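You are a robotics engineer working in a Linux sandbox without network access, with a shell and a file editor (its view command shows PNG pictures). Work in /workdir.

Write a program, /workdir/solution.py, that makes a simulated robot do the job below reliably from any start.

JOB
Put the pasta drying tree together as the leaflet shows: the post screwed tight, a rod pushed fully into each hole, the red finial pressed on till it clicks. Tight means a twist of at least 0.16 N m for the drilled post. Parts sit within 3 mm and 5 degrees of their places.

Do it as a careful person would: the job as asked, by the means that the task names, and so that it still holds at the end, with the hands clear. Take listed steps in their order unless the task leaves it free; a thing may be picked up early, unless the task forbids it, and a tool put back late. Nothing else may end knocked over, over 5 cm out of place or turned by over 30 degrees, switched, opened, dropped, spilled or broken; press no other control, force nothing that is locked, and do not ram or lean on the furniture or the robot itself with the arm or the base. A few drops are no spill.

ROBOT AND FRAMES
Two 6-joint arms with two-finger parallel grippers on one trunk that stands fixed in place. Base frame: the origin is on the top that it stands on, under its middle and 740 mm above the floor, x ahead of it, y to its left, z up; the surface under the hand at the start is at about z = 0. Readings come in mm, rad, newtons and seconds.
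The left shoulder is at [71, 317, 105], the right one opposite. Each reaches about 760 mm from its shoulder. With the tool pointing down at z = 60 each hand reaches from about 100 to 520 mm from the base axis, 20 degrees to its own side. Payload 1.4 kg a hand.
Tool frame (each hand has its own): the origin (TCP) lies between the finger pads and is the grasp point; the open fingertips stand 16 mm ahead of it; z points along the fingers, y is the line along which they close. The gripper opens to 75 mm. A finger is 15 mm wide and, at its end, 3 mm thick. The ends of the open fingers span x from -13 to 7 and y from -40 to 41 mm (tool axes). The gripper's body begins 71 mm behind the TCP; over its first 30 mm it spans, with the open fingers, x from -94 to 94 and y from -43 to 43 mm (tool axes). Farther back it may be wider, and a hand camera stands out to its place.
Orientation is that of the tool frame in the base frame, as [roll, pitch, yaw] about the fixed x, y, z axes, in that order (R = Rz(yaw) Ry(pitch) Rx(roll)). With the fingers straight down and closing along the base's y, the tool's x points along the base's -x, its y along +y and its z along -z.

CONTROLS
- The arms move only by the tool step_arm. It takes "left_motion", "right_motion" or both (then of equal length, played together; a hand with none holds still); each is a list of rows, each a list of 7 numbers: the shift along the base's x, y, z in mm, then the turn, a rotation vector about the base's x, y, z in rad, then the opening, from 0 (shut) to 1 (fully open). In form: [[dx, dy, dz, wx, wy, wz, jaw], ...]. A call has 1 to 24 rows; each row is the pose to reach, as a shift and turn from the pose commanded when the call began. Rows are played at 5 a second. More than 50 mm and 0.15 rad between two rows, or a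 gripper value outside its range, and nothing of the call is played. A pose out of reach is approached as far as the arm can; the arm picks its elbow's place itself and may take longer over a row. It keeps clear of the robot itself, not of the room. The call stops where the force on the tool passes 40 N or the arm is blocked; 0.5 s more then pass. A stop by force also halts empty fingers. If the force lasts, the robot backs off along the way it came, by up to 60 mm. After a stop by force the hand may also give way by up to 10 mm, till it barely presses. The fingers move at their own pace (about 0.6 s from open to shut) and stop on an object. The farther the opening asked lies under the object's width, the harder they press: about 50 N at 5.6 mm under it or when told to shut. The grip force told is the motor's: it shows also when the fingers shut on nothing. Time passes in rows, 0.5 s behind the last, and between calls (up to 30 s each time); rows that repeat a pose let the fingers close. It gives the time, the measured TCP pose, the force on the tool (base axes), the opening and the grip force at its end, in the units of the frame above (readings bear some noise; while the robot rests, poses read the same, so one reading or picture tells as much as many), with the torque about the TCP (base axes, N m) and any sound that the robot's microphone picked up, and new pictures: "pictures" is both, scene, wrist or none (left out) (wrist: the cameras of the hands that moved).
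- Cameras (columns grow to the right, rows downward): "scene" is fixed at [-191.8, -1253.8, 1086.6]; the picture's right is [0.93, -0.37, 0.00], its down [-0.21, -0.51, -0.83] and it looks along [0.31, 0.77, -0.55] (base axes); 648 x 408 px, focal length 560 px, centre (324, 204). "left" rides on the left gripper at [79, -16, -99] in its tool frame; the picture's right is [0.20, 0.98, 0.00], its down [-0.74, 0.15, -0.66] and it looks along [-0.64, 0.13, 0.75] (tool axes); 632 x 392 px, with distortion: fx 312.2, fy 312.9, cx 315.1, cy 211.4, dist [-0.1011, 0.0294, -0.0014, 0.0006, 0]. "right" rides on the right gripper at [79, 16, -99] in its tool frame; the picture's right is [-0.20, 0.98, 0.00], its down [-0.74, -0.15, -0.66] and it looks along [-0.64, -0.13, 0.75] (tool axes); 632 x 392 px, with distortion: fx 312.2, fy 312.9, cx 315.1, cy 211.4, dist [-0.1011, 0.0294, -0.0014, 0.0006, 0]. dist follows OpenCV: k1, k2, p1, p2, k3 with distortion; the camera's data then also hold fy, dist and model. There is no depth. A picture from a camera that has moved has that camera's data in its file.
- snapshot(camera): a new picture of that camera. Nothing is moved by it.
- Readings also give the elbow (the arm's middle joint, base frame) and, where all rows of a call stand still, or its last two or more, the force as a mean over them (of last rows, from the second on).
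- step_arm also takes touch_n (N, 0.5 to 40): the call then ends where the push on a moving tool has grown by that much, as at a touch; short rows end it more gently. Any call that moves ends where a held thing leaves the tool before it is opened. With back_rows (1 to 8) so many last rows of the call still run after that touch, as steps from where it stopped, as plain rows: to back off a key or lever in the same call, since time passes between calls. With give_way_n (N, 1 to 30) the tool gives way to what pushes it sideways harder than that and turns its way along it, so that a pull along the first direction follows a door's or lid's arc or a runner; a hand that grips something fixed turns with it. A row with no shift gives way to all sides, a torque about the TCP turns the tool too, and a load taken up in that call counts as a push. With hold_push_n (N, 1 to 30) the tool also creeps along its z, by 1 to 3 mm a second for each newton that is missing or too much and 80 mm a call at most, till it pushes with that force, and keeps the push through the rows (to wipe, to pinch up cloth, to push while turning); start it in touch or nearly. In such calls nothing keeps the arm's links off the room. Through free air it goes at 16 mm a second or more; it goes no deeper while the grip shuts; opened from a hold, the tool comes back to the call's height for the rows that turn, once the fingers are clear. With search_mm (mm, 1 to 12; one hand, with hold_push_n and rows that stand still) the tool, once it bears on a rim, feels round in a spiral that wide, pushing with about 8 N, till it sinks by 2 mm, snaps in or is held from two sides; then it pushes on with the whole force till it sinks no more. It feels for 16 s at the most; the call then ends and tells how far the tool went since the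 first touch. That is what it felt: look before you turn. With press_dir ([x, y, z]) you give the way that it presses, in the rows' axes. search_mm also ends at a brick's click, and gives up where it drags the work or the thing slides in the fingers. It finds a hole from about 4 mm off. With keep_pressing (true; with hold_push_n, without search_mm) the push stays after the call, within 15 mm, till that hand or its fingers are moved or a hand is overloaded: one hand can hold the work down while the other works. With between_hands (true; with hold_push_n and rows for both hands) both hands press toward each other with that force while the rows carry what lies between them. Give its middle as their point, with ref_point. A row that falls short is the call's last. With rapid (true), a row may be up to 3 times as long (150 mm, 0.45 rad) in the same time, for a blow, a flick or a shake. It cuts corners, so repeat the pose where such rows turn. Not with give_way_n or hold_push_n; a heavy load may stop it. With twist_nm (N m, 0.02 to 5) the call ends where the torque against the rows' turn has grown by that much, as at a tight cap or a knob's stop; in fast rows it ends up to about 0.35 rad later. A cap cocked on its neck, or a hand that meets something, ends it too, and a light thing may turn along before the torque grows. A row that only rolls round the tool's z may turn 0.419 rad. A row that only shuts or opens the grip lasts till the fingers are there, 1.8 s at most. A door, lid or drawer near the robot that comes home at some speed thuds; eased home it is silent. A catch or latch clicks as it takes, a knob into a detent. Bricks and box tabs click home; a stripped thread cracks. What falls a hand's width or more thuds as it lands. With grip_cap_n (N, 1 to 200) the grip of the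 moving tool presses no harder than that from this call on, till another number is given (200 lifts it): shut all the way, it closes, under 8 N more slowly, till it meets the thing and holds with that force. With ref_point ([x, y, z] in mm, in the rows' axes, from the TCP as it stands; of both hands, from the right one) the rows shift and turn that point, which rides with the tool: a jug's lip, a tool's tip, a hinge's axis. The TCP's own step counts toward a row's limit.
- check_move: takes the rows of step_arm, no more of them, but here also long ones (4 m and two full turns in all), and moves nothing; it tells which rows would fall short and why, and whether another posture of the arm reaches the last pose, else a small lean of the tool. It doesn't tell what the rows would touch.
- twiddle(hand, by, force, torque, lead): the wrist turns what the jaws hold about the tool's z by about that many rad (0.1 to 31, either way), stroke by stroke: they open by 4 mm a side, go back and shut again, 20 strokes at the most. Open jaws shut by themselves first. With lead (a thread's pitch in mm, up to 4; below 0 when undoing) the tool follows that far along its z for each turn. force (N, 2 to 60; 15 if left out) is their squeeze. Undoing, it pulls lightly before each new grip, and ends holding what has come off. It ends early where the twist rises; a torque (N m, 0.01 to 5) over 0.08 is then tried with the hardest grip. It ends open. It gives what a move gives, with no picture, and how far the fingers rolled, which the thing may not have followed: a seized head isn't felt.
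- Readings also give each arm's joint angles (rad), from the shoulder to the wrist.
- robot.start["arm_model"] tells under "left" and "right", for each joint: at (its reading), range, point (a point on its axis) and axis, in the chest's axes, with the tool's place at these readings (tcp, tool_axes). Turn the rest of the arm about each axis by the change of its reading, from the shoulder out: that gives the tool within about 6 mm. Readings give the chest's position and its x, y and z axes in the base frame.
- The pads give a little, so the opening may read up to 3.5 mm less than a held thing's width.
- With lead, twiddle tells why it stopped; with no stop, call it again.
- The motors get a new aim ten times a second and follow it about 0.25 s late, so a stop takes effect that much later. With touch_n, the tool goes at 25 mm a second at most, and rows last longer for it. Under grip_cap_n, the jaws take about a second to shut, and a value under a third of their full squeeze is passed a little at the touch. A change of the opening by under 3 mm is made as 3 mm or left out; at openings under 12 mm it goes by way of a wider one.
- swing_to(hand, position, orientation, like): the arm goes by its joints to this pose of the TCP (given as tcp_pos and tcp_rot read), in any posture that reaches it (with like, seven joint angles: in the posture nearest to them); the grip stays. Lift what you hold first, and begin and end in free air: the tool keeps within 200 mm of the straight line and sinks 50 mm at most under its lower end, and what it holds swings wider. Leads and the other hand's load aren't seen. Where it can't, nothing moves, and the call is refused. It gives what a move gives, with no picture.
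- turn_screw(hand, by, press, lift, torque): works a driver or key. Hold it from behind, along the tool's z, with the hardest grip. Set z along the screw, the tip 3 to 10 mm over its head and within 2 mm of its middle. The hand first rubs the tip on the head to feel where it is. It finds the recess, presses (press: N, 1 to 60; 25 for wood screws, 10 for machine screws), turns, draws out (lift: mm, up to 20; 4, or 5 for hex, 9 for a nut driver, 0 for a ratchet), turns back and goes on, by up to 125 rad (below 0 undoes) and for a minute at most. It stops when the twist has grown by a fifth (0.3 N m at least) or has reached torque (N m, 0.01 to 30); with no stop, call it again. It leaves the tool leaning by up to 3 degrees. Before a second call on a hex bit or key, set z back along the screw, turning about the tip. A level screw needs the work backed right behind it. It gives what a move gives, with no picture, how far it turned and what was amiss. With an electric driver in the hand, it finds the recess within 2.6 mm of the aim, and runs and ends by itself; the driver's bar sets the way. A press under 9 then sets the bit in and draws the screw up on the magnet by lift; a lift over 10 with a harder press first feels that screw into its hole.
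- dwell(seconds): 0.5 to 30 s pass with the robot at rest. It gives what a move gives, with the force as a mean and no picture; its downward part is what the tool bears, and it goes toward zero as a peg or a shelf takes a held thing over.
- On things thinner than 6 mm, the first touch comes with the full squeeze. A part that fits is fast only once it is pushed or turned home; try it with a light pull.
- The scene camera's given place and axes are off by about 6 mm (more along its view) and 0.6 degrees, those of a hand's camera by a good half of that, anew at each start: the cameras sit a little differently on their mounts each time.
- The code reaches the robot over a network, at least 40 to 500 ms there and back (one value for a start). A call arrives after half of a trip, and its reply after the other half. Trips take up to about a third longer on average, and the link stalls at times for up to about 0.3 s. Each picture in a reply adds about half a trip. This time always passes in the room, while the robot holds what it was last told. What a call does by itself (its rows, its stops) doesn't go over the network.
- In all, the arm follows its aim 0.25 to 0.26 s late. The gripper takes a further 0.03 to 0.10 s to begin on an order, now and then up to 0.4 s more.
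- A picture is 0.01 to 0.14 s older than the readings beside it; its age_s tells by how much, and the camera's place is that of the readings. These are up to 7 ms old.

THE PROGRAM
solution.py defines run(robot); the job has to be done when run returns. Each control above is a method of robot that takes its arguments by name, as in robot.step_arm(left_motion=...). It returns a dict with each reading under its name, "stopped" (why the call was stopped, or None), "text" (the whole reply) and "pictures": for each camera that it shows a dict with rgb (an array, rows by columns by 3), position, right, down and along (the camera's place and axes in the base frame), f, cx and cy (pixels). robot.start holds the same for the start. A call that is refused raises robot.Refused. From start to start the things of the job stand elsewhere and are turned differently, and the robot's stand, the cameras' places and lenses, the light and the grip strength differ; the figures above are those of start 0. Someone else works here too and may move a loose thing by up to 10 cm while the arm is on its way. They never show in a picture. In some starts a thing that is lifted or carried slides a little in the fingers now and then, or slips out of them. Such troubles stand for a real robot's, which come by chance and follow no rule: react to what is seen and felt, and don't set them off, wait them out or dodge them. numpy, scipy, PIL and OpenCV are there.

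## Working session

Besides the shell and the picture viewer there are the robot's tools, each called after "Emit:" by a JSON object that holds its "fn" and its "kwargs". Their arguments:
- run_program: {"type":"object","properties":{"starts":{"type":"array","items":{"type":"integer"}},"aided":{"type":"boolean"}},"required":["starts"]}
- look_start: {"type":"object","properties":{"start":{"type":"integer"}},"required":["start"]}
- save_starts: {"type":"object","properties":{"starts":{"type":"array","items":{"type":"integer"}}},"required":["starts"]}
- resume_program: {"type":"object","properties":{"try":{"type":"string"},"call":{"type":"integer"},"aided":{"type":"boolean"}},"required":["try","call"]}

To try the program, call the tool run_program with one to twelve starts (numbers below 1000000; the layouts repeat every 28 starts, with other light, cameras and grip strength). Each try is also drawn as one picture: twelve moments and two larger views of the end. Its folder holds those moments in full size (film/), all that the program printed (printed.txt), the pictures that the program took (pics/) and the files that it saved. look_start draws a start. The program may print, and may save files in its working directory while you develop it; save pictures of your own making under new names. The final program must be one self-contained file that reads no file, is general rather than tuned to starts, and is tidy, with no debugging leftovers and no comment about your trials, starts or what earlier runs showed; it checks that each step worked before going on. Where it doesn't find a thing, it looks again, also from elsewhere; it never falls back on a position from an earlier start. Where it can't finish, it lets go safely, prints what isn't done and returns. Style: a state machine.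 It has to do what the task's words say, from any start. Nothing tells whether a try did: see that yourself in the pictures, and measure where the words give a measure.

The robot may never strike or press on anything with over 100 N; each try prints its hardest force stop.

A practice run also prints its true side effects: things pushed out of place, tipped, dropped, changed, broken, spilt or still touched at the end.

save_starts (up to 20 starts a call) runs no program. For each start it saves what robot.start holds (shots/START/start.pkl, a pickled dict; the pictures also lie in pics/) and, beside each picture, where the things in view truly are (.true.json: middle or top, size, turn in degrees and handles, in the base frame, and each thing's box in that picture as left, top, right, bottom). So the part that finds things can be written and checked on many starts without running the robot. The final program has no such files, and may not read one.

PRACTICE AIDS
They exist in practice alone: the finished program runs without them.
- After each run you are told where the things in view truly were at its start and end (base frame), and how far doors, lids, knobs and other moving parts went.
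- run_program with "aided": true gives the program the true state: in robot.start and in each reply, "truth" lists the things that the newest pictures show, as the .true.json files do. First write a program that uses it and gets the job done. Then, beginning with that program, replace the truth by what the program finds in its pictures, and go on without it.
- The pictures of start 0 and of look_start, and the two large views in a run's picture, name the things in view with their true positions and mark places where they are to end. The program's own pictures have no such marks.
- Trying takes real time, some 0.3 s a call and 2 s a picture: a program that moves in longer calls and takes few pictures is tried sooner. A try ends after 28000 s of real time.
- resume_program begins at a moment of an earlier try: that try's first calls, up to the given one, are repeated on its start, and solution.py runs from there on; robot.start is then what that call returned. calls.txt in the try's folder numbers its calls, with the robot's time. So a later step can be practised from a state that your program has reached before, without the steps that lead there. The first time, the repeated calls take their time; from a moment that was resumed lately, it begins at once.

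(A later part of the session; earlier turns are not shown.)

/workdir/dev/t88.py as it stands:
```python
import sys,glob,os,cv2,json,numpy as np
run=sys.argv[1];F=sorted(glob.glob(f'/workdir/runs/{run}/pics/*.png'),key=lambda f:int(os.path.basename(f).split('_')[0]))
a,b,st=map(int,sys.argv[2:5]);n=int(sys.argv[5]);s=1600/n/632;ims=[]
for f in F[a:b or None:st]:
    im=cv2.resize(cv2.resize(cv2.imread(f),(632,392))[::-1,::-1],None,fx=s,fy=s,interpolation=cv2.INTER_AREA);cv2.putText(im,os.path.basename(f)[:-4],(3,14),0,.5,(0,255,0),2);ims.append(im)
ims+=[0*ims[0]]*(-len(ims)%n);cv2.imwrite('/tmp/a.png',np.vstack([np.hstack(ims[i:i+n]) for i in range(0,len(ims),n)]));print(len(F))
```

```bash
cd /workdir && ls runs/048_start135/pics/*.png | sed 's/.*\///' | sort -n | tail -45 | tr '\n' ' '; ls runs/048_start135/pics/*.png | wc -l; cat src/h_tree.py
```

```text
701_right.png 716_right.png 721_left.png 728_left.png 731_right.png 737_right.png 738_right.png 739_left.png 747_left.png 748_left.png 749_right.png 755_left.png 760_right.png 764_right.png 768_right.png 770_right.png 784_right.png 793_right.png 796_right.png 798_right.png 802_left.png 808_left.png 812_right.png 814_right.png 817_left.png 820_left.png 822_left.png 824_left.png 826_left.png 833_left.png 834_left.png 835_right.png 844_right.png 845_right.png 846_left.png 854_left.png 856_left.png 861_left.png 863_left.png 869_left.png 870_right.png 871_right.png 879_left.png 880_right.png 881_right.png 220


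# ----------------------------------------------------------- working the tree

CROWN = pose(p=EZ * (POST_LENGTH + COLLAR_END))
POST_DEPTH, POST_BACK, POST_JAW = 4.0, -55 * EZ, 66.0
ROD_SLANT, ROD_TWIST, LONG_TAIL, ROD_JAW, FINIAL_JAW = 12 * DEG, 0.2, 64.0, 34.0, 58.0
PITCHES, GIVING_PITCH, UPRIGHT_PITCH = np.arange(-180, 180, 7.2) * DEG, -125 * DEG, 55 * DEG
ROUND_ABOUT = np.vstack([13 * ring(5), 26 * ring(9)])
HARDEST_PUSH, HARDEST_HEAVE, HOLDER_SHARE, TREE_WEIGHT = 34.0, 38.0, 0.78, 6.5


def lengthwise(around, tail=42.0):
    """The grasp for pushing a rod: nearly along it, with that much of its upper end between the fingers."""
    T = pose(rot(EZ * around), EZ * (ROD_LENGTH / 2 - tail)) @ FLIP @ pose(rot(-EY * ROD_SLANT)) @ pose(p=6 * EX)
    return Grasp(0.0, T, (tail + 30) * T[2, :3], ROD_JAW + 6)


def fit_to_push(grip):
    """Whether a rod lies in the hand much as that grasp has it."""
    return angle(grip[:3, 2], lengthwise(0).T[2, :3]) < 0.15 and grip[2, 3] > 15


def on_finial(around, pitch, skew=0.0):
    return Grasp(0.0, crosswise(0, around, pitch, 8) @ pose(rot(EZ * skew)) @ pose(p=2 * EX), -50 * EZ, FINIAL_JAW)


def on_post(post, height, yaw, pitch):
    """A tool pose round the standing post; yaw is the tool's heading in the base frame."""
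    return post @ crosswise(height, yaw - heading(post[:3, 0]), pitch, POST_DEPTH)


def tree_things(post, filled):
    return {"post": POST.capsules(post), "rods": [c for k in range(filled) for c in ROD.capsules(post @ seated_rod(k))]}


def wide_berth(post, spare=0):
    """A capsule round the tree, however it is turned."""
    return moved_capsule(post, capsule(EZ * 140, EZ * 230, ROD_LENGTH + spare))


class TreeWork(Hands):
    """Seeing, holding and turning the tree. The hand nearer to it is the holder, the other the pusher.

    filled counts the rods that are home; proud is how far the next one stands out, once it sticks in its hole."""

    def __init__(self, robot):
        super().__init__(robot)
        self.post, self.tight, self.filled, self.proud, self.crowned = None, False, 0, None, False
        self.holder, self.pusher = HANDS

    def stood_up(self, post):
        return turned(post, turn_onto(post[:3, 2], self.world.up), apply(post, EZ * 150))

    def place_tree(self, post):
        post = self.stood_up(post)
        self.post = shifted(post, self.world.up * (FOOT_HEIGHT - self.world.height(post[:3, 3])))
        self.world.things.update(tree_things(self.post, self.filled))
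        self.world.things["rod"] = [] if self.proud is None else ROD.capsules(self.post @ seated_rod(self.filled, self.proud))
        self.world.things["finial"] = FINIAL.capsules(self.post @ CROWN @ pose(p=8 * EZ)) if self.crowned else []

    def tree_bodies(self, turn=0.08):
        """The tree as bodies to fit, the post first."""
        post = Body(drilled(range(self.filled, HOLES)) if self.tight else POST, self.post, [4, 4, 3, 0.008, 0.008, turn], EZ * 150)
        rods = [Body(ROD, self.post @ seated_rod(k), [0.3, 0.3, 0.7, 0.018, 0.018, 0], -EZ * 60, carrier=post)
                for k in range(self.filled)]
        foot = Body(FOOT, self.post, [0.3, 0.3, 0.3 if self.tight else 5, 0, 0, 0], carrier=post)
        return [post, foot] + rods

    def see_tree(self, *views, swing=0.0):
        """Corrects the tree's place, and its turn by as much as swing. Returns the fitted bodies."""
        bodies = self.tree_bodies(0.0 if swing else 0.08)[:2 if swing else None]
        fit_widely(bodies + [trusted(*views)], (12, 6, 3, 2, 1.5), ROUND_ABOUT)
        if not (bodies[0].plain(0.35 if swing else 0.55) or bodies[0].plain(0.7, 12)):
            raise Trouble("the tree isn't where it was")
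        if swing:
            self.place_tree(self.best_turned(views, bodies[0].T, swing))
            return self.see_tree(*views)
        self.place_tree(bodies[0].T)
        return bodies

    def best_turned(self, views, post, swing):
        """The post's pose that agrees best with the views, of fits that start from turns up to swing."""
        results = []
        for turn in np.linspace(-swing, swing, 2 * int(swing / 0.12) + 1):
            self.place_tree(post @ pose(rot(EZ * turn)))
            bodies = self.tree_bodies()
            fit_together(bodies + [trusted(*views)], (12, 6, 3, 1.5))
            T = bodies[0].T
            score = sum(body.evidence() for body in bodies) - 8 * angle(T[:3, 0], post[:3, 0]) / swing ** 2
            if self.filled < HOLES:
                score += 10 * hole_contrast(views, T, [0.0], range(self.filled, HOLES))[0]
            results.append((score, T))
        return max(results, key=lambda result: result[0])[1]

    def swing_path(self, hand, T):
        """The way to another pose for a hand whose open fingers are round the post; None if there is none."""
        arm = self.arms[hand]
        if arm.grasp is None or norm(apply(inv(self.post), arm.pose[:3, 3])[:2]) > 20:
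            return None
        path = self.world.straight(hand, arm.pose, T, EZ * POST_DEPTH)
        return None if path is None or self.world.gaps(hand, path, touch=["post"], floor=25).min() < 4 else path

    def grip_post(self, hand, height, yaw, pitch):
        T = on_post(self.post, height, yaw, pitch)
        swing = self.swing_path(hand, T)
        if swing is None:
            self.go(hand, self.world.reach(hand, T @ pose(p=POST_BACK), 0.02), POST_JAW, floor=25)
        else:
            self.rig.follow(hand, swing, 0.9)
        self.see_tree(self.look(hand))
        self.close_on(hand, POST, on_post(self.post, height, yaw, pitch), Grasp(0, None, POST_BACK, POST_JAW))

    def plan_stroke(self, hand, wanted, drift, watched=False):
        """The grip from which a hand can draw the post aside by drift and turn it the farthest, clockwise above 0.

        Unless it watches, the other hand stands aside. Returns the angle and the grip's height, yaw and pitch, or None."""
        world, way, plans = self.world, np.copysign(1, wanted), []
        yaws = heading(self.post[:3, 3] - ARM_BASE[hand]) + way * np.arange(1.7, -1.71, -0.1)
        mate = self.arms[OTHER[hand]]
        other = world.body(mate.hand, mate.q if watched else ASIDE[mate.hand], mate.width, NOTHING) + [0, 0, 0, 15]
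        allow = dict(width=POST_JAW, held=NOTHING, other=other, touch=["post"], floor=25)
        for height, pitch in itertools.product((180, 225, 264), (0.1, 0.35, 0.6)):
            poses = [on_post(self.post, height, yaw, pitch) for yaw in yaws]
            qs = [None if world.reach(hand, shifted(T, drift), 0.1) is None else world.reach(hand, T, 0.1) for T in poses] + [None]
            for first, T in enumerate(poses):
                last = first
                while qs[last] is not None and (last - first - 1) / 10 < abs(wanted):
                    things = tree_things(self.post @ pose(rot(EZ * (yaws[last] - yaws[first]))), self.filled)
                    if (last - first) % 3 == 0 and world.gaps(hand, qs[last], things=things, **allow) < 6:
                        break
                    last += 1
                if last > first:
                    turn = min(abs(wanted), (last - first - 1) / 10)
                    worth = turn - height / 3000 - pitch / 5 - 0.03 * max(q[4] ** 2 for q in qs[first:last])
                    plans.append((worth, way * turn, height, yaws[first], pitch))
        for _, turn, *place in sorted(plans, reverse=True):
            T = on_post(self.post, *place)
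            if world.approach(hand, T, POST_BACK, 6, **allow) is not None or self.swing_path(hand, T) is not None:
                return turn, place
        return None

    def best_stroke(self, wanted, drift):
        """The empty hand that can make the most of a stroke, by preference the holder, and its plan."""
        plans = {hand: self.plan_stroke(hand, wanted, drift) for hand in HANDS if not self.arms[hand].part}
        if not any(plans.values()):
            raise Trouble("no room to turn the post")
        hand = max((h for h in plans if plans[h]), key=lambda h: abs(plans[h][0]) + 0.3 * (h == self.holder))
        return hand, plans[hand]

    def stroke(self, hand, plan, press, drift):
        """Turns the post while pressing it down and drawing it aside by drift."""
        arm, (turn, place) = self.arms[hand], plan
        self.grip_post(hand, *place)
        start, up = arm.pose, self.world.up
        poses = [shifted(turned(start, rot(-up * turn * t), apply(start, EZ * POST_DEPTH)), t * drift)
                 for t in np.linspace(0, 1, 5 + int(abs(turn) / 0.1))]
        pace = 0.8 if norm(drift) < 10 * abs(turn) else 0.3
        self.rig.follow(hand, ik_all(hand, np.array(poses)), pace, push=(-up * press, EZ * POST_DEPTH))
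        self.rig.lean({hand: (ik(hand, shifted(arm.pose, up * ((start - arm.pose)[:3, 3] @ up))), np.zeros(3), np.zeros(3))})
        self.place_tree(arm.pose @ inv(start) @ self.post)
        self.let_go(hand)

    def shift_tree(self, turn, drift):
        """Turns and slides the tree by one stroke, with its weight taken off the foot."""
        hand, plan = self.best_stroke(turn, drift)
        self.stand_aside(OTHER[hand])
        self.stroke(hand, plan, -TREE_WEIGHT - self.filled * ROD.weight, drift)
        self.see_tree(self.look(hand), swing=0.5)

    def plan_push(self, post, grip):
        """The strongest way to push a rod into the next hole.

        Returns the force that it allows, the holder's height, yaw and pitch, and the rod's turn about itself."""
        world, k = self.world, self.filled
        hole, things = post @ hole_frame(k), tree_things(post, k)
        out, holds, pushes = hole[:3, 2], [], []
        allow = dict(held=NOTHING, other=NOTHING, things=things, floor=35)
        for around in np.arange(0, 360, 15) * DEG:
            paths = [world.approach(self.pusher, post @ seated_rod(k) @ pose(rot(EZ * (around + twist))) @ inv(grip),
                                    back * grip[:3, 2], margin, spare, width=width, **allow)
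                     for twist, back, margin, spare, width in [(0, LONG_TAIL + 26, 8, 0.1, ROD_JAW)] +
                     [(side * ROD_TWIST, HOLE_DEPTH, 4, 0.02, ROD.width) for side in (-1, 1)]]
            if all(path is not None for path in paths):
                force = min(world.strength(self.pusher, q, -out, grip[:3, 3]) for q in paths[0][1:])
                pushes.append((force, 3 * slack(paths[0]).min(), np.vstack(paths), around))
        allow.update(things=tree_things(post, k + 1), touch=["post"], floor=25)
        for yaw, (rise, pitch) in itertools.product(np.arange(-100, 101, 10) * DEG + heading(out),
                                                    [(18, 0.0), (20, 0.17), (23, 0.35)] if pushes else []):
            place = min(hole_mouth(k)[2] + rise, POST_LENGTH - 7), yaw, pitch
            T = on_post(post, *place)
            path = world.approach(self.holder, T, POST_BACK, 3, 0.1, width=POST_JAW, **allow)
            room = 0 if path is None else world.gaps(self.holder, path[-1], POST.width, **allow)[0]
            if room > 1:
                force = world.strength(self.holder, path[-1], out, apply(inv(T), hole[:3, 3])) / HOLDER_SHARE
                force = min(force, 22 / max(abs(out @ level(yaw)), 0.1))
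                ease = 3 * slack(path).min() + 1.5 * min(room, 4.5)
                holds.append((force, ease, world.body(self.holder, path[-1], POST_JAW, NOTHING), place))

        def worth(pair):
            return min(pair[0][0], pair[1][0], HARDEST_PUSH) + sum(0.03 * force + ease for force, ease, _, _ in pair)

        for push, hold in sorted(itertools.product(pushes, holds), key=worth, reverse=True)[:60]:
            if world.gaps(self.pusher, push[2], ROD_JAW, NOTHING, hold[2], floor=0, things={}).min() > 8:
                return min(push[0], hold[0], HARDEST_PUSH), hold[3], push[3]
        return 0.0, None, None

    def plan_crown(self, hand, grip):
        """The easiest tool pose that puts the finial in its place with this grip; None if there is none."""
        world, plans = self.world, []
        for turn in np.arange(0, 360, 10) * DEG:
            T = self.post @ CROWN @ pose(rot(EZ * turn)) @ inv(grip)
            paths = [world.approach(hand, T, back, 8, 0.1, width=FINIAL_JAW, held=NOTHING, other=NOTHING, touch=["post"])
                     for back in (40 * world.up @ T[:3, :3], -40 * EZ)]
            if all(path is not None for path in paths):
                plans.append((min(slack(np.vstack(paths)).min(), 0.4) - 0.2 * abs(paths[0][0, 4]), T))
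        return max(plans, key=lambda plan: plan[0], default=(0, None))[1]

    def crowning_pitches(self, hand):
        """The pitches of the grips with which this hand can set the finial on, with something to spare."""
        fits = [self.plan_crown(hand, inv(on_finial(0, pitch).T)) is not None for pitch in PITCHES]
        return PITCHES[ndimage.binary_erosion(fits)]

    def watching_place(self, hand, poses, *sight):
        """A viewpoint that leaves the other hand room for these poses; None if there is none."""
        self.world.things["sweep"] = [moved_capsule(T, capsule(WRIST[:3], [x, 0, -100], 55)) for T in poses for x in (-60, 65)]
        watch = self.world.viewpoint(hand, *sight)
        del self.world.things["sweep"]
        return watch

    def plan_press(self, top):
        """The strongest way to press down on a point with shut fingertips: force, hand, tool axes and fingertip."""
        world, plans, hull = self.world, [], np.vstack(finger_hulls(0)[:2])
        angles = np.arange(-1.3, 1.31, 0.1), np.arange(0.6, 1.5, 0.08), np.arange(-2, 2.1, 0.2)
        for hand, yaw, pitch, roll in itertools.product(HANDS, *angles):
            axes = tool_axes(heading(top - ARM_BASE[hand]) + yaw, pitch, roll)
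            tip = hull[(hull @ axes[2] + hull[:, 2] / 20).argmin()]
            T = pose(axes, top - axes @ tip)
            q = world.reach(hand, T, 0.1) if tip[2] > 0 else None
            if q is not None:
                plans.append((world.strength(hand, q, -world.up, tip), hand, T, tip))
        for force, hand, T, tip in sorted(plans, key=lambda plan: -plan[0]):
            if world.approach(hand, T, 25 * world.up @ T[:3, :3], 12, width=20, other=NOTHING, touch=["finial"]) is not None:
                return min(force, HARDEST_PUSH), hand, T[:3, :3], tip
        raise Trouble("the finial's top is out of reach")
```

```bash
cd /workdir && cat src/c_motion.py src/g_hands.py
```

```text
# -------------------------------------------------------- keeping arms clear

def body_spheres():
    """Spheres round an arm's links as rows of link, centre in the link's axes, radius."""
    rows = [(1, 0, 0, z, 48) for z in (60, 110, 160, 210, 264)]
    rows += [(2, 25, 0, 55, 78)] + [(2, x, 0, 60, 44) for x in (70, 115, 160, 205, 245)]
    rows += [(3, 35, 0, 10, 44), (3, 74, 0, 62, 44), (3, 74, 0, 0, 42), (5, 40, 0, 0, 38)]
    rows += [(6, -44, y, -82, 29) for y in (-25, 0, 25)]
    rows += [(6, x, y, -82, 13) for x in (-83, -5) for y in (-31, -10, 10, 31)]
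    rows += [(6, x, 0, z, r) for x, z, r in ((0, -118, 11), (20, -116, 12), (40, -113, 14), (60, -110, 16))]
    return np.array(rows, float)


BODY = body_spheres()
FINGER = np.array([[3, 2, 13, 4], [-6, 2, 13, 4], [-1, 3, 4, 5], [-12, 3, 4, 5], [-8, 6, -8, 8], [-20, 6, -8, 8],
                   [-14, 9, -24, 11], [-29, 9, -24, 11], [-19, 13, -41, 15], [-40, 11, -40, 14],
                   [-27, 17, -58, 18], [-52, 15, -62, 19]], float)
CAMERA_BALL = np.array([84.0, 16, -105, 22])
NOTHING = np.zeros((0, 4))
FOREARM_MIDDLE, FIRST_TOOL_BALL, FIRST_FINGER_BALL = 8, 15, len(BODY) + 1


def tool_spheres(hand, width):
    fingers = [(FINGER + [0, width / 2, 0, 0]) * [1, s, 1, 1] for s in (-1, 1)]
    return np.vstack([CAMERA_BALL * [1, -SIDE[hand], 1, 1], *fingers])


def arm_spheres(hand, q, width, held=()):
    """Centres (n, m, 3) and radii (m) of the spheres round an arm and what it holds."""
    extra = np.vstack([tool_spheres(hand, width), np.reshape(held, (-1, 4))])
    balls = np.vstack([BODY, np.c_[np.full(len(extra), 6), extra]])
    link = balls[:, 0].astype(int)
    points, frames = chain(hand, q)
    return points[:, link] + np.einsum("nmij,mj->nmi", frames[:, link], balls[:, 1:4]), balls[:, 4]


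def tool_gap(hand, width, T, other_width):
    """The clearance between a hand's gripper and the other one, whose pose T is given in the first one's axes."""
    mine, theirs = (np.vstack([BODY[FIRST_TOOL_BALL:, 1:], tool_spheres(h, w)])
                    for h, w in ((hand, width), (OTHER[hand], other_width)))
    return (cdist(mine[:, :3], apply(T, theirs[:, :3])) - mine[:, 3:] - theirs[:, 3]).min()


def beads(c):
    """Spheres along a capsule."""
    count = int(norm(c[3:6] - c[:3]) / (1.5 * c[6])) + 2
    return np.c_[np.linspace(c[:3], c[3:6], count), np.full(count, c[6] + 1)]


FIXTURES = [capsule([-10, 0, 0], [-10, 0, 900], 35), capsule([-10, 0, 0], [-10, 0, 40], 65)] + \
           [capsule(ARM_BASE[h] * [1, 1, 0], ARM_BASE[h], 62) for h in HANDS]


# -------------------------------------------------------------------- motion

class Trouble(Exception):
    """A step did not work out."""


class Arm:
    def __init__(self, hand, reply):
        self.hand, self.model = hand, ArmModel(hand)
        self.command = pose_read(hand, reply)
        self.jaw = float(np.clip(reply[hand + "_grip_width"], 0, OPEN))
        self.part, self.grip, self.held, self.grasp = None, None, NOTHING, None
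        self.bias = np.zeros(6)
        self.read(reply, True)

    def carry(self, part=None, grip=None):
        """Notes the part that the hand carries, and its pose in tool axes."""
        self.part, self.grip = part, grip
        self.held = beads(moved_capsule(grip, part.solid)) if part else NOTHING

    def holds(self, part):
        return self.jaw == 0 and abs(self.width - part.width) < 2.3 + part.width / 10

    def load(self, q):
        if not self.part:
            return np.zeros(6)
        return joint_torques(self.hand, q, -EZ * self.part.weight, self.held[:, :3].mean(0))

    def read(self, reply, free):
        """Takes in a reply; in free air, a lag well beyond the friction means the command lies elsewhere."""
        self.motors = motor_angles(self.hand, reply)
        self.width = reply[self.hand + "_grip_width"]
        self.force = np.array(reply.get(self.hand + "_mean force", reply[self.hand + "_force"]))
        load = self.load(self.motors)
        rest = self.motors - load / STIFFNESS
        self.aim = ik(self.hand, self.command)
        if self.aim is None:
            self.aim, self.command = rest, fk(self.hand, rest)
        lag = self.aim - rest
        band = stiction(self.hand, self.motors, load if free else load - lag * STIFFNESS)
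        if free:
            self.aim = rest + np.clip(lag, -band - 0.012, band + 0.012)
            self.command = fk(self.hand, self.aim)
        self.way = np.clip(lag / band, -1, 1)
        self.strain = np.zeros(6) if free else (self.way * band - lag) * STIFFNESS
        self.q = self.motors + self.model.error(self.motors, self.way, load + self.strain)
        self.pose = fk(self.hand, self.q)

    def aim_for(self, q, way, push=None):
        """The motor command that brings the joints to the true angles q when they arrive going this way.

        push is a force for the tool to exert there, and the point in tool axes at which it does."""
        load = self.load(q) - (0 if push is None else joint_torques(self.hand, q, *push))
        return q - self.model.error(q, way, load) - load / STIFFNESS + stiction(self.hand, q, load) * way


def paced(hand, aims, pace):
    """Resamples a path of motor commands into rows that keep within a row's limits."""
    fine = np.vstack([np.linspace(a, b, 8, endpoint=False) for a, b in zip(aims, aims[1:])] + [aims[-1:]])
    points, frames = chain(hand, fine)
    turns = Rotation.from_matrix(frames[1:, 6] @ frames[:-1, 6].transpose(0, 2, 1)).magnitude()
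    cost = np.max([norm(np.diff(points[:, 6], axis=0), axis=1) / 42, turns / 0.135,
                   abs(np.diff(fine, axis=0)).max(1) / 0.2], 0) / pace
    total = np.r_[0, np.cumsum(cost + 1e-9)]
    steps = np.ones(int(total[-1]) + 1) if total[-1] < 1 else np.r_[0.5, np.ones(int(total[-1])), 0.5]
    marks = np.cumsum(steps) / steps.sum() * total[-1]
    return np.column_stack([np.interp(marks, total, fine[:, j]) for j in range(6)])


class Rig:
    """Both arms and their cameras, in true poses."""

    def __init__(self, robot):
        self.robot = robot
        self.arms = {h: Arm(h, robot.start) for h in HANDS}
        self.touching = set()
        self.reply = robot.start

    def take(self, reply):
        self.reply = reply
        for hand, arm in self.arms.items():
            arm.read(reply, hand not in self.touching)

    def play(self, aims, jaws=None, rest=1, **options):
        """Plays rows of motor commands for one or both hands."""
        count = max(len(rows) for rows in aims.values()) + rest
        poses, openings = {}, {}
        for hand, rows in aims.items():
            poses[hand] = [fk(hand, np.clip(rows[min(i, len(rows) - 1)], COMMAND_LOW, COMMAND_HIGH)) for i in range(count)]
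            wanted = np.atleast_1d((jaws or {}).get(hand, self.arms[hand].jaw))
            openings[hand] = [float(wanted[min(i, len(wanted) - 1)]) for i in range(count)]
        for part in np.array_split(np.arange(count), -(-count // 24)):
            motions = {}
            for hand in aims:
                start = self.arms[hand].command
                motions[hand + "_motion"] = [
                    np.r_[poses[hand][i][:3, 3] - start[:3, 3], rotvec(poses[hand][i][:3, :3] @ start[:3, :3].T),
                          np.clip(openings[hand][i] / OPEN, 0, 1)].tolist() for i in part]
            reply = self.robot.step_arm(**motions, **options)
            failure = reply["stopped"] or "out of reach" * ("out of reach" in reply["text"])
            for hand in aims:
                self.arms[hand].command = pose_read(hand, reply) if failure else poses[hand][part[-1]]
                self.arms[hand].jaw = openings[hand][part[-1]]
            self.take(reply)
            if failure:
                #: say('  STOP', _n(self), extra(reply))
                raise Trouble(f"a move ended early ({failure})")

    def rows(self, hand, path, pace=1.0, push=None):
        """Rows of motor commands along a path of true joint angles."""
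        arm = self.arms[hand]
        aims, way, last = [arm.aim], arm.way, arm.q
        for q in path:
            way = np.clip(way + (q - last) / 0.002, -1, 1)
            aims.append(arm.aim_for(q, way, push))
            last = q
        return paced(hand, np.array(aims), pace)

    def follow(self, hand, path, pace=1.0, jaw=None, push=None, **options):
        if path is None or np.isnan(path).any():
            raise Trouble(f"the {hand} arm finds no way")
        self.play({hand: self.rows(hand, path, pace, push)}, None if jaw is None else {hand: jaw}, **options)

    def creep(self, hand, T, out, point):
        """Comes in to a pose with each joint going one way, so that it trails its command alike each time.

        That is repeated, with the miss taken off, till a point of the tool arrives on its line."""
        arm, goal = self.arms[hand], ik(hand, T)
        run = goal - ik(hand, shifted(T, 6 * out))
        way = np.where(run < 0, -1.0, 1.0)
        run = way * (np.maximum(abs(run), 0.008) + 2.2 * stiction(hand, goal, arm.load(goal)))
        for _ in range(3):
            aim = arm.aim_for(goal, way) + arm.bias
            rows = [paced(hand, np.array([arm.aim, aim - run]), 0.4), aim - np.outer([1, 0.7, 0.45, 0.25, 0.1, 0], run)]
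            self.play({hand: np.vstack(rows)})
            arm.bias = np.clip(arm.bias + 0.6 * (goal - arm.q), -0.02, 0.02)
            if norm(across(apply(arm.pose, point) - apply(T, point), out)) < 1.0:
                break

    def press(self, hand, step, forces, point):
        """Moves on by a short step, with the command as far ahead as it is now, and then adds each force in turn."""
        arm = self.arms[hand]
        aims = [arm.aim, arm.aim + ik(hand, shifted(arm.pose, step)) - arm.q]
        aims += [aims[1] + joint_torques(hand, arm.q, force, point) / STIFFNESS for force in forces]
        legs = [np.linspace(a, b, 4)[[1, 2, 3, 3]] for a, b in zip(aims, aims[1:]) if abs(b - a).max() > 1e-4]
        self.play({hand: np.vstack(legs)})

    def lean(self, pushes):
        """Has each hand exert a force: pushes holds its joint angles, the force and the point in tool axes."""
        aims = {h: self.arms[h].aim_for(q, np.zeros(6), push) for h, (q, *push) in pushes.items()}
        count = max(len(paced(h, np.array([self.arms[h].aim, aim]), 0.35)) for h, aim in aims.items())
        self.play({h: np.linspace(self.arms[h].aim, aim, count + 2)[1:] for h, aim in aims.items()}, rest=3)

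    def jiggle(self, series):
        """Plays pushes like those of lean in quick succession. For a moment, an arm can give more than it can keep up."""
        self.play({h: [self.arms[h].aim_for(pushes[h][0], np.zeros(6), pushes[h][1:]) for pushes in series] for h in series[0]},
                  rest=2, rapid=True)

    def relax(self, *hands):
        self.lean({hand: (self.arms[hand].q, np.zeros(3), np.zeros(3)) for hand in hands})

    def shake_down(self, hand):
        """A dying wiggle leaves the joints in the middle of their friction, which tells where the command lies."""
        arm = self.arms[hand]
        self.touching.add(hand)
        band = stiction(hand, arm.q, arm.load(arm.q)) * [1, 1, -1, 1, -1, 1]
        band /= max(1, *norm((jacobian(hand, arm.q) @ band).reshape(2, 3), axis=1) / [10.5, 0.032])
        self.play({hand: arm.aim + np.outer([2.4, -2, 1.7, -1.45, 1.2, -1, 0.8, -0.6, 0], band)})
        arm.command, arm.bias = fk(hand, arm.motors - arm.load(arm.q) / STIFFNESS), np.zeros(6)
        self.touching.discard(hand)
        self.take(self.reply)

    def set_jaw(self, hand, width):
        self.play({hand: [self.arms[hand].aim]}, {hand: width}, rest=2)
        return self.arms[hand].width

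    def look(self, hand, margin=3):
        arm = self.arms[hand]
        picture = self.robot.snapshot(camera=hand)["pictures"][hand]
        view = View(picture, arm.pose @ arm.model.mount)
        for hull in finger_hulls(arm.width):
            view.hide(apply(arm.pose, hull), margin)
        return view


# ------------------------------------------------------- what the hands can do

ASIDE = {h: np.array([0.7 * SIDE[h], -0.45, 0.15, 1.15, 0, 0]) for h in HANDS}
TABLE_SPOTS = np.array([[x, y, 15] for x in (140, 350, 560) for y in range(-660, 700, 220) if (x, y) != (140, 0)], float)

# A way to take a part: how much it is disliked, the tool's pose in the part's axes,
# the step back in tool axes from which the hand comes, and the opening with which it comes.
Grasp = collections.namedtuple("Grasp", "cost T back jaw")


def crosswise(along, around, pitch, depth):
    """A tool pose across a cylinder, in the cylinder's axes; the camera is towards its lower end.

    The tool points the way around, dips by pitch towards that end, and has the axis depth ahead of its TCP."""
    z = level(around)
    return backed(pose(np.column_stack([-EZ, np.cross(EZ, z), z]) @ rot(EY * pitch), EZ * along), depth)


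def elevation(out):
    return np.arcsin(out[2])


def nearer_hand(point):
    return min(HANDS, key=lambda hand: norm(point - ARM_BASE[hand]))


class Hands:
    """Planned moves, looks and grasps."""

    def __init__(self, robot):
        self.rig = Rig(robot)
        self.arms, self.world = self.rig.arms, World(self.rig)
        self.vacated, self.snags = [], []

    def carrier(self, part):
        return next((hand for hand in HANDS if self.arms[hand].part is part), None)

    def go(self, hand, q, jaw=None, oust=True, **allow):
        """Moves through free air; with oust, the other hand makes way if it must and can."""
        if q is None:
            raise Trouble(f"the {hand} arm can't reach")
        self.withdraw(hand)
        allow["width"] = max(self.arms[hand].width, jaw or 0)
        other, path = OTHER[hand], None
        if oust and (other not in self.rig.touching or self.arms[other].jaw):
            if self.world.gaps(hand, q, **allow) >= min(25, self.world.gaps(hand, q, other=NOTHING, **allow)):
                path = self.world.route(hand, q, 300, **allow)
            if path is None:
                self.go(other, ASIDE[other], oust=False)
        if path is None:
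            path = self.world.route(hand, q, 2000, **allow)
        self.rig.follow(hand, path, 0.75 if self.arms[hand].part is POST else 1.0, jaw)

    def stand_aside(self, hand):
        if abs(self.arms[hand].q - ASIDE[hand]).max() > 0.1:
            self.go(hand, ASIDE[hand])

    def slide(self, hand, T, pace=0.4, **options):
        self.rig.follow(hand, self.world.straight(hand, self.arms[hand].pose, T, spare=0.0), pace, **options)

    def look(self, hand):
        view = self.rig.look(hand)
        view.screens = self.world.screens(hand)
        return view

    def look_at(self, hand, points, distance, dislike, touch=()):
        arm = self.arms[hand]
        self.withdraw(hand)
        self.go(hand, self.world.viewpoint(hand, points, distance, dislike, touch), None if arm.part else OPEN, False)
        view = self.look(hand)
        view.screens += arm.part.capsules(arm.pose @ arm.grip) if arm.part else []
        return view

    def search(self, finder, near):
        """Looks over the table, ever farther from a place, till finder makes something of the views."""
        spots = TABLE_SPOTS + self.world.random.normal(0, 30, TABLE_SPOTS.shape) * [1, 1, 0]
        spots = [near * [1, 1, 0]] * 3 + sorted(spots, key=lambda spot: norm(spot - near))
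        free = [hand for hand in HANDS if hand not in self.rig.touching and not self.arms[hand].part]
        views = []
        for i, spot in enumerate(spots):
            hand = min(free, key=lambda h: norm(spot - ARM_BASE[h]))
            if OTHER[hand] in free:
                self.stand_aside(OTHER[hand])
            out = unit(EZ + 0.45 * level(2.1 * i))
            q = self.world.viewpoint(hand, spot + 70 * ring(5), 300, lambda o: 2 * angle(o, out))
            if q is not None:
                self.go(hand, q, OPEN)
                views.append(self.look(hand))
            if views and i in (2, 7, 14, len(spots) - 1):
                found = finder(views)
                if found:
                    return found
        raise Trouble("a part is nowhere to be seen")

    def close_on(self, hand, part, T, grasp):
        """Advances from the step back to a pose and grips there."""
        arm = self.arms[hand]
        arm.grasp = grasp
        self.rig.touching.add(hand)
        self.slide(hand, T, 0.3)
        self.rig.set_jaw(hand, 0)
        if not arm.holds(part):
            raise Trouble(f"the {hand} hand missed the {part.name}")

    def let_go(self, hand):
        arm = self.arms[hand]
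        self.rig.set_jaw(hand, arm.grasp.jaw if arm.grasp else OPEN)
        arm.carry()

    def leave(self, hand, grasp):
        """Lets go of a part that its seat now bears; grasp tells the way out."""
        arm = self.arms[hand]
        arm.carry()
        arm.grasp = grasp
        self.rig.relax(hand)
        self.let_go(hand)

    def withdraw(self, hand):
        """Backs out of a grasp, turning a little if the straight way is shut. After a failure the next try goes less far."""
        arm = self.arms[hand]
        if arm.grasp is None:
            return
        clear, ways = arm.pose @ pose(p=arm.grasp.back), []
        for size in np.linspace(0, 0.4, 80):
            turn = self.world.random.normal(0, size, 3) * [1, 0.6, 0.3]
            path = self.world.straight(hand, arm.pose, clear @ pose(rot(turn)), spare=0.0)
            if path is not None:
                gap = self.world.gaps(hand, path, held=NOTHING, touch=["table", "post", "rod"], floor=0).min()
                ways.append((min(gap, 6) - 10 * norm(turn), path))
        arm.grasp = arm.grasp._replace(back=0.6 * arm.grasp.back)
        self.rig.follow(hand, max(ways, key=lambda way: way[0], default=(0, None))[1], 0.5, rest=0)
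        arm.grasp = None
        self.rig.touching.discard(hand)

    def plan_pick(self, hand, part, T, grasps, neighbours):
        """The best liked grasp that a hand can make on a lying part, with its fingers clear of the neighbours."""
        best = None
        for grasp in sorted(grasps, key=lambda g: g.cost):
            if best and best.cost <= grasp.cost:
                break
            allow = dict(width=grasp.jaw, held=NOTHING, other=NOTHING, touch=["table", "loose " + part.name])
            path = self.world.approach(hand, T @ grasp.T, grasp.back, 6, 0.05, floor=0, **allow)
            if path is not None:
                centres, radii = arm_spheres(hand, path, grasp.jaw)
                cost = grasp.cost + max(0, 3 - (capsule_gaps(centres, neighbours) - radii).min()) / 2
                cost += max(0, 12 - self.world.gaps(hand, path, floor=25, **allow).min()) / 3 + 20 * max(0, 0.1 - slack(path).min())
                best = min(best or grasp._replace(cost=cost), grasp._replace(cost=cost), key=lambda g: g.cost)
        return best

    def pick(self, hand, seen, part, grasp):
        """Takes up a lying part, after fitting it to a last look from close by. Where the fingers miss it counts as a snag."""
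        arm, q = self.arms[hand], ik(hand, seen.T @ grasp.T @ pose(p=grasp.back))
        centres, radii = arm_spheres(hand, q, OPEN)
        self.go(hand, q, grasp.jaw, floor=min(35, (self.world.height(centres) - radii).min()))
        self.world.things.pop("loose " + part.name, None)
        view = self.look(hand)
        fit_together([seen, trusted(view)], (8, 4, 2))
        if not seen.plain(0.6, 16):
            raise Trouble(f"the {part.name} isn't where it was")
        self.snags.append(capsule(*apply(seen.T @ grasp.T, [[0, side * grasp.jaw / 2, 12] for side in (-1, 1)]), 1))
        self.close_on(hand, part, seen.T @ grasp.T, grasp)
        self.snags.pop()
        arm.carry(part, part.centred(inv(arm.pose) @ (slid_rod(view, seen.T) if part is ROD and not seen.plain(0.97) else seen.T)))
        self.vacated += part.capsules(seen.T)
        arm.grasp = grasp._replace(back=(grasp.back + 60 * self.world.up @ arm.pose[:3, :3]) / 2)
        self.withdraw(hand)
        if not arm.holds(part):
            raise Trouble(f"the {part.name} didn't come along")

    def meetings(self, giver, grasps):
        """Random pairs of a pose of the giving hand and a grasp that the other hand can reach, the easiest first."""
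        world, taker, arm = self.world, OTHER[giver], self.arms[giver]
        tools = random_turns(world.random, 100000)
        tools[:, :3, 3] = world.random.uniform([140, -420, 90], [520, 420, 460], (len(tools), 3))
        given = ik_all(giver, tools)
        easy = np.flatnonzero(world.within(giver, tools, given, 0.15))[:6000]
        easy = easy[world.gaps(giver, given[easy], OPEN, other=NOTHING) > 20].repeat(60)
        tools, given, choice = tools[easy], given[easy], world.random.integers(len(grasps), size=len(easy))
        targets = tools @ arm.grip @ np.array([grasp.T for grasp in grasps])[choice]
        taken = ik_all(taker, targets)
        cost = sum(np.maximum(0, 0.4 - slack(q)) + 0.15 * q[:, 4] ** 2 for q in (given, taken))
        cost += 0.05 * abs((given - arm.q) * JOINT_COST).max(1) + tools[:, 2, 3] / 200 + abs(tools[:, 1, 3]) / 600
        cost += np.array([grasp.cost for grasp in grasps])[choice]
        easy = np.flatnonzero(world.within(taker, targets, taken, 0.15))
        return [(tools[i], grasps[choice[i]]) for i in easy[np.argsort(cost[easy])]]

    def plan_meeting(self, giver, offer):
        """Where the other hand can take a part over, by one of the grasps that offer() draws at random; None if nowhere."""
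        world, taker, arm = self.world, OTHER[giver], self.arms[giver]

        def room(grasp):
            moments = [(0, 0, arm.width), (14, 0, arm.width)] + [(0, t, grasp.jaw) for t in np.linspace(0, 1, 7)]
            return min(tool_gap(giver, arm.width + eased, arm.grip @ grasp.T @ pose(p=t * grasp.back), width)
                       for eased, t, width in moments)

        offers = [(grasp, room(grasp)) for grasp in (offer() for _ in range(600))]
        least = 4.5 if arm.part is FINIAL else 1.0
        grasps = [grasp._replace(cost=grasp.cost + max(0, least + 5 - gap) / 6) for grasp, gap in offers if gap > least]
        for tool, grasp in self.meetings(giver, grasps) if grasps else ():
            giving = world.approach(giver, tool, -55 * EZ, 15, width=OPEN, held=NOTHING, other=NOTHING)
            taking = world.approach(taker, tool @ arm.grip @ grasp.T, grasp.back, 20, width=grasp.jaw, other=NOTHING)
            if giving is not None and taking is not None:
                palm = world.body(giver, giving[-1], arm.width, NOTHING)[:FIRST_FINGER_BALL]
                if world.gaps(taker, taking, grasp.jaw, other=palm).min() > 18:
                    return giving[-1], taking[0], grasp
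        return None

    def hand_over(self, giver, given, waiting, grasp):
        taker = OTHER[giver]
        giving, taking = self.arms[giver], self.arms[taker]
        part = giving.part
        self.go(giver, given)
        self.go(taker, waiting, grasp.jaw, False)
        seen = self.in_hand(giver)
        fit_together([seen, trusted(self.look(giver))], (10, 6, 3, 2))
        theirs = loose(self.look(giver))
        seen = Body(part, seen.T if seen.plain() else giving.pose @ giving.grip, seen.spread / 2, seen.about, carrier=theirs)
        fit_widely([seen, theirs, trusted(self.look(taker))], (8, 5, 3, 2, 1.5), 6 * np.vstack([np.eye(3), -np.eye(3)]))
        if not seen.plain():
            raise Trouble(f"the {part.name} isn't seen in the {giver} hand")
        self.rig.touching.add(giver)
        self.close_on(taker, part, seen.T @ grasp.T, grasp)
        taking.carry(part, part.centred(inv(taking.pose) @ seen.T))
        giving.carry()
        taking.grasp, giving.grasp = None, Grasp(0, None, -55 * EZ, part.width + 16)
        self.let_go(giver)
        self.withdraw(giver)
        self.rig.touching.clear()
        if not taking.holds(part):
            raise Trouble(f"the {part.name} was lost between the hands")

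    def enter(self, hand, measure, sunk):
        """Pecks at a seat till the carried part has sunk into it: by sunk[0] at once, or by the next values after a drag or two.

        measure() tells the tool pose that puts the part on the seat's mouth, the way out, and the part's end in tool axes.
        Returns what it told last."""
        arm = self.arms[hand]
        arm.bias = np.zeros(6)

        def offset():
            mouth, out, end = told = measure()
            off = apply(arm.pose, end) - apply(mouth, end)
            #: say('  off', _n(self.rig), across(off, out), 'depth', -off @ out)
            return told, across(off, out), -off @ out

        mouth, out, end = measure()
        for _ in range(8):
            arm.grasp = Grasp(0, None, 25 * out @ arm.pose[:3, :3], arm.width + 25)
            self.rig.creep(hand, shifted(mouth, 4 * out), out, end)
            (mouth, out, end), aside, depth = offset()
            if norm(aside) > 1.8:
                continue
            self.rig.touching.add(hand)
            self.rig.press(hand, out * (depth - 4) - aside / 2, [-2.5 * out], end)
            for least, drag in zip(sunk, (2.0, 3.0, None)):
                told, aside, depth = offset()
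                if depth > least + np.clip(1.5 * norm(aside) - 2, 0, 3.5) and norm(aside) < 7:
                    return told
                if drag is None or norm(aside) > 5:
                    break
                self.rig.press(hand, np.zeros(3), [-unit(aside) * drag, np.zeros(3)], end)
            self.withdraw(hand)
            self.rig.shake_down(hand)
            mouth, out, end = measure()
        raise Trouble(f"the {arm.part.name} doesn't find its seat")

    def in_hand(self, hand):
        """The carried part as a body that may have slid between the pads."""
        arm = self.arms[hand]
        if not arm.holds(arm.part):
            raise Trouble(f"the {arm.part.name} has slipped out")
        spread = [4, 0.8, 4, 0.08 if arm.part is FINIAL else 0.012, 0.08, 0.03]
        return Body(arm.part, arm.pose @ arm.grip, spread, inv(arm.grip)[:3, 3], pinched=arm.part is ROD)

    def lay_down(self, hand, avoid):
        """Sets the carried part on the table, as flat as the grip allows, clear of these capsules and best where a part has lain."""
        world, arm, options = self.world, self.arms[hand], []
        for _ in range(4000):
            T = pose(tool_axes(*world.random.uniform([-2, 0, -2.4], [2, 1.5, 2.4])),
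                     world.random.uniform([200, -500, 0], [470, 500, 0]))
            T = shifted(T, -world.up * (world.height(apply(T, arm.held[:, :3])) - arm.held[:, 3]).min())
            spots = apply(T, arm.held[:, :3])
            if world.reach(hand, T) is not None and capsule_gaps(spots, avoid).min() > 45:
                options.append(((world.height(spots) + capsule_gaps(spots, self.vacated) / 4).mean(), T))
        for _, T in sorted(options, key=lambda option: option[0]):
            back = 70 * world.up @ T[:3, :3]
            path = world.approach(hand, T, back, other=NOTHING, touch=["table"], floor=25)
            if path is not None:
                self.go(hand, path[0])
                self.rig.touching.add(hand)
                arm.grasp = Grasp(0, None, back, arm.width + 20)
                self.slide(hand, T, 0.15)
                self.let_go(hand)
                return self.withdraw(hand)
        raise Trouble(f"no place to lay the {arm.part.name} down")
```

```bash
cd /workdir && python3 dev/t88.py 048_start135 188 204 1 4; ls dev | tail -30
```

```text
220
t61.py
t62.py
t63.py
t64.py
t65.py
t66.py
t7.py
t70.py
t71.py
t72.py
t73.py
t74.py
t75.py
t76.py
t77.py
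t78.py
t79.py
t8.py
t80.py
t81.py
t82.py
t83.py
t84.py
t85.py
t86.py
t87.py
t88.py
t9.py
x0.py
x1.py
```

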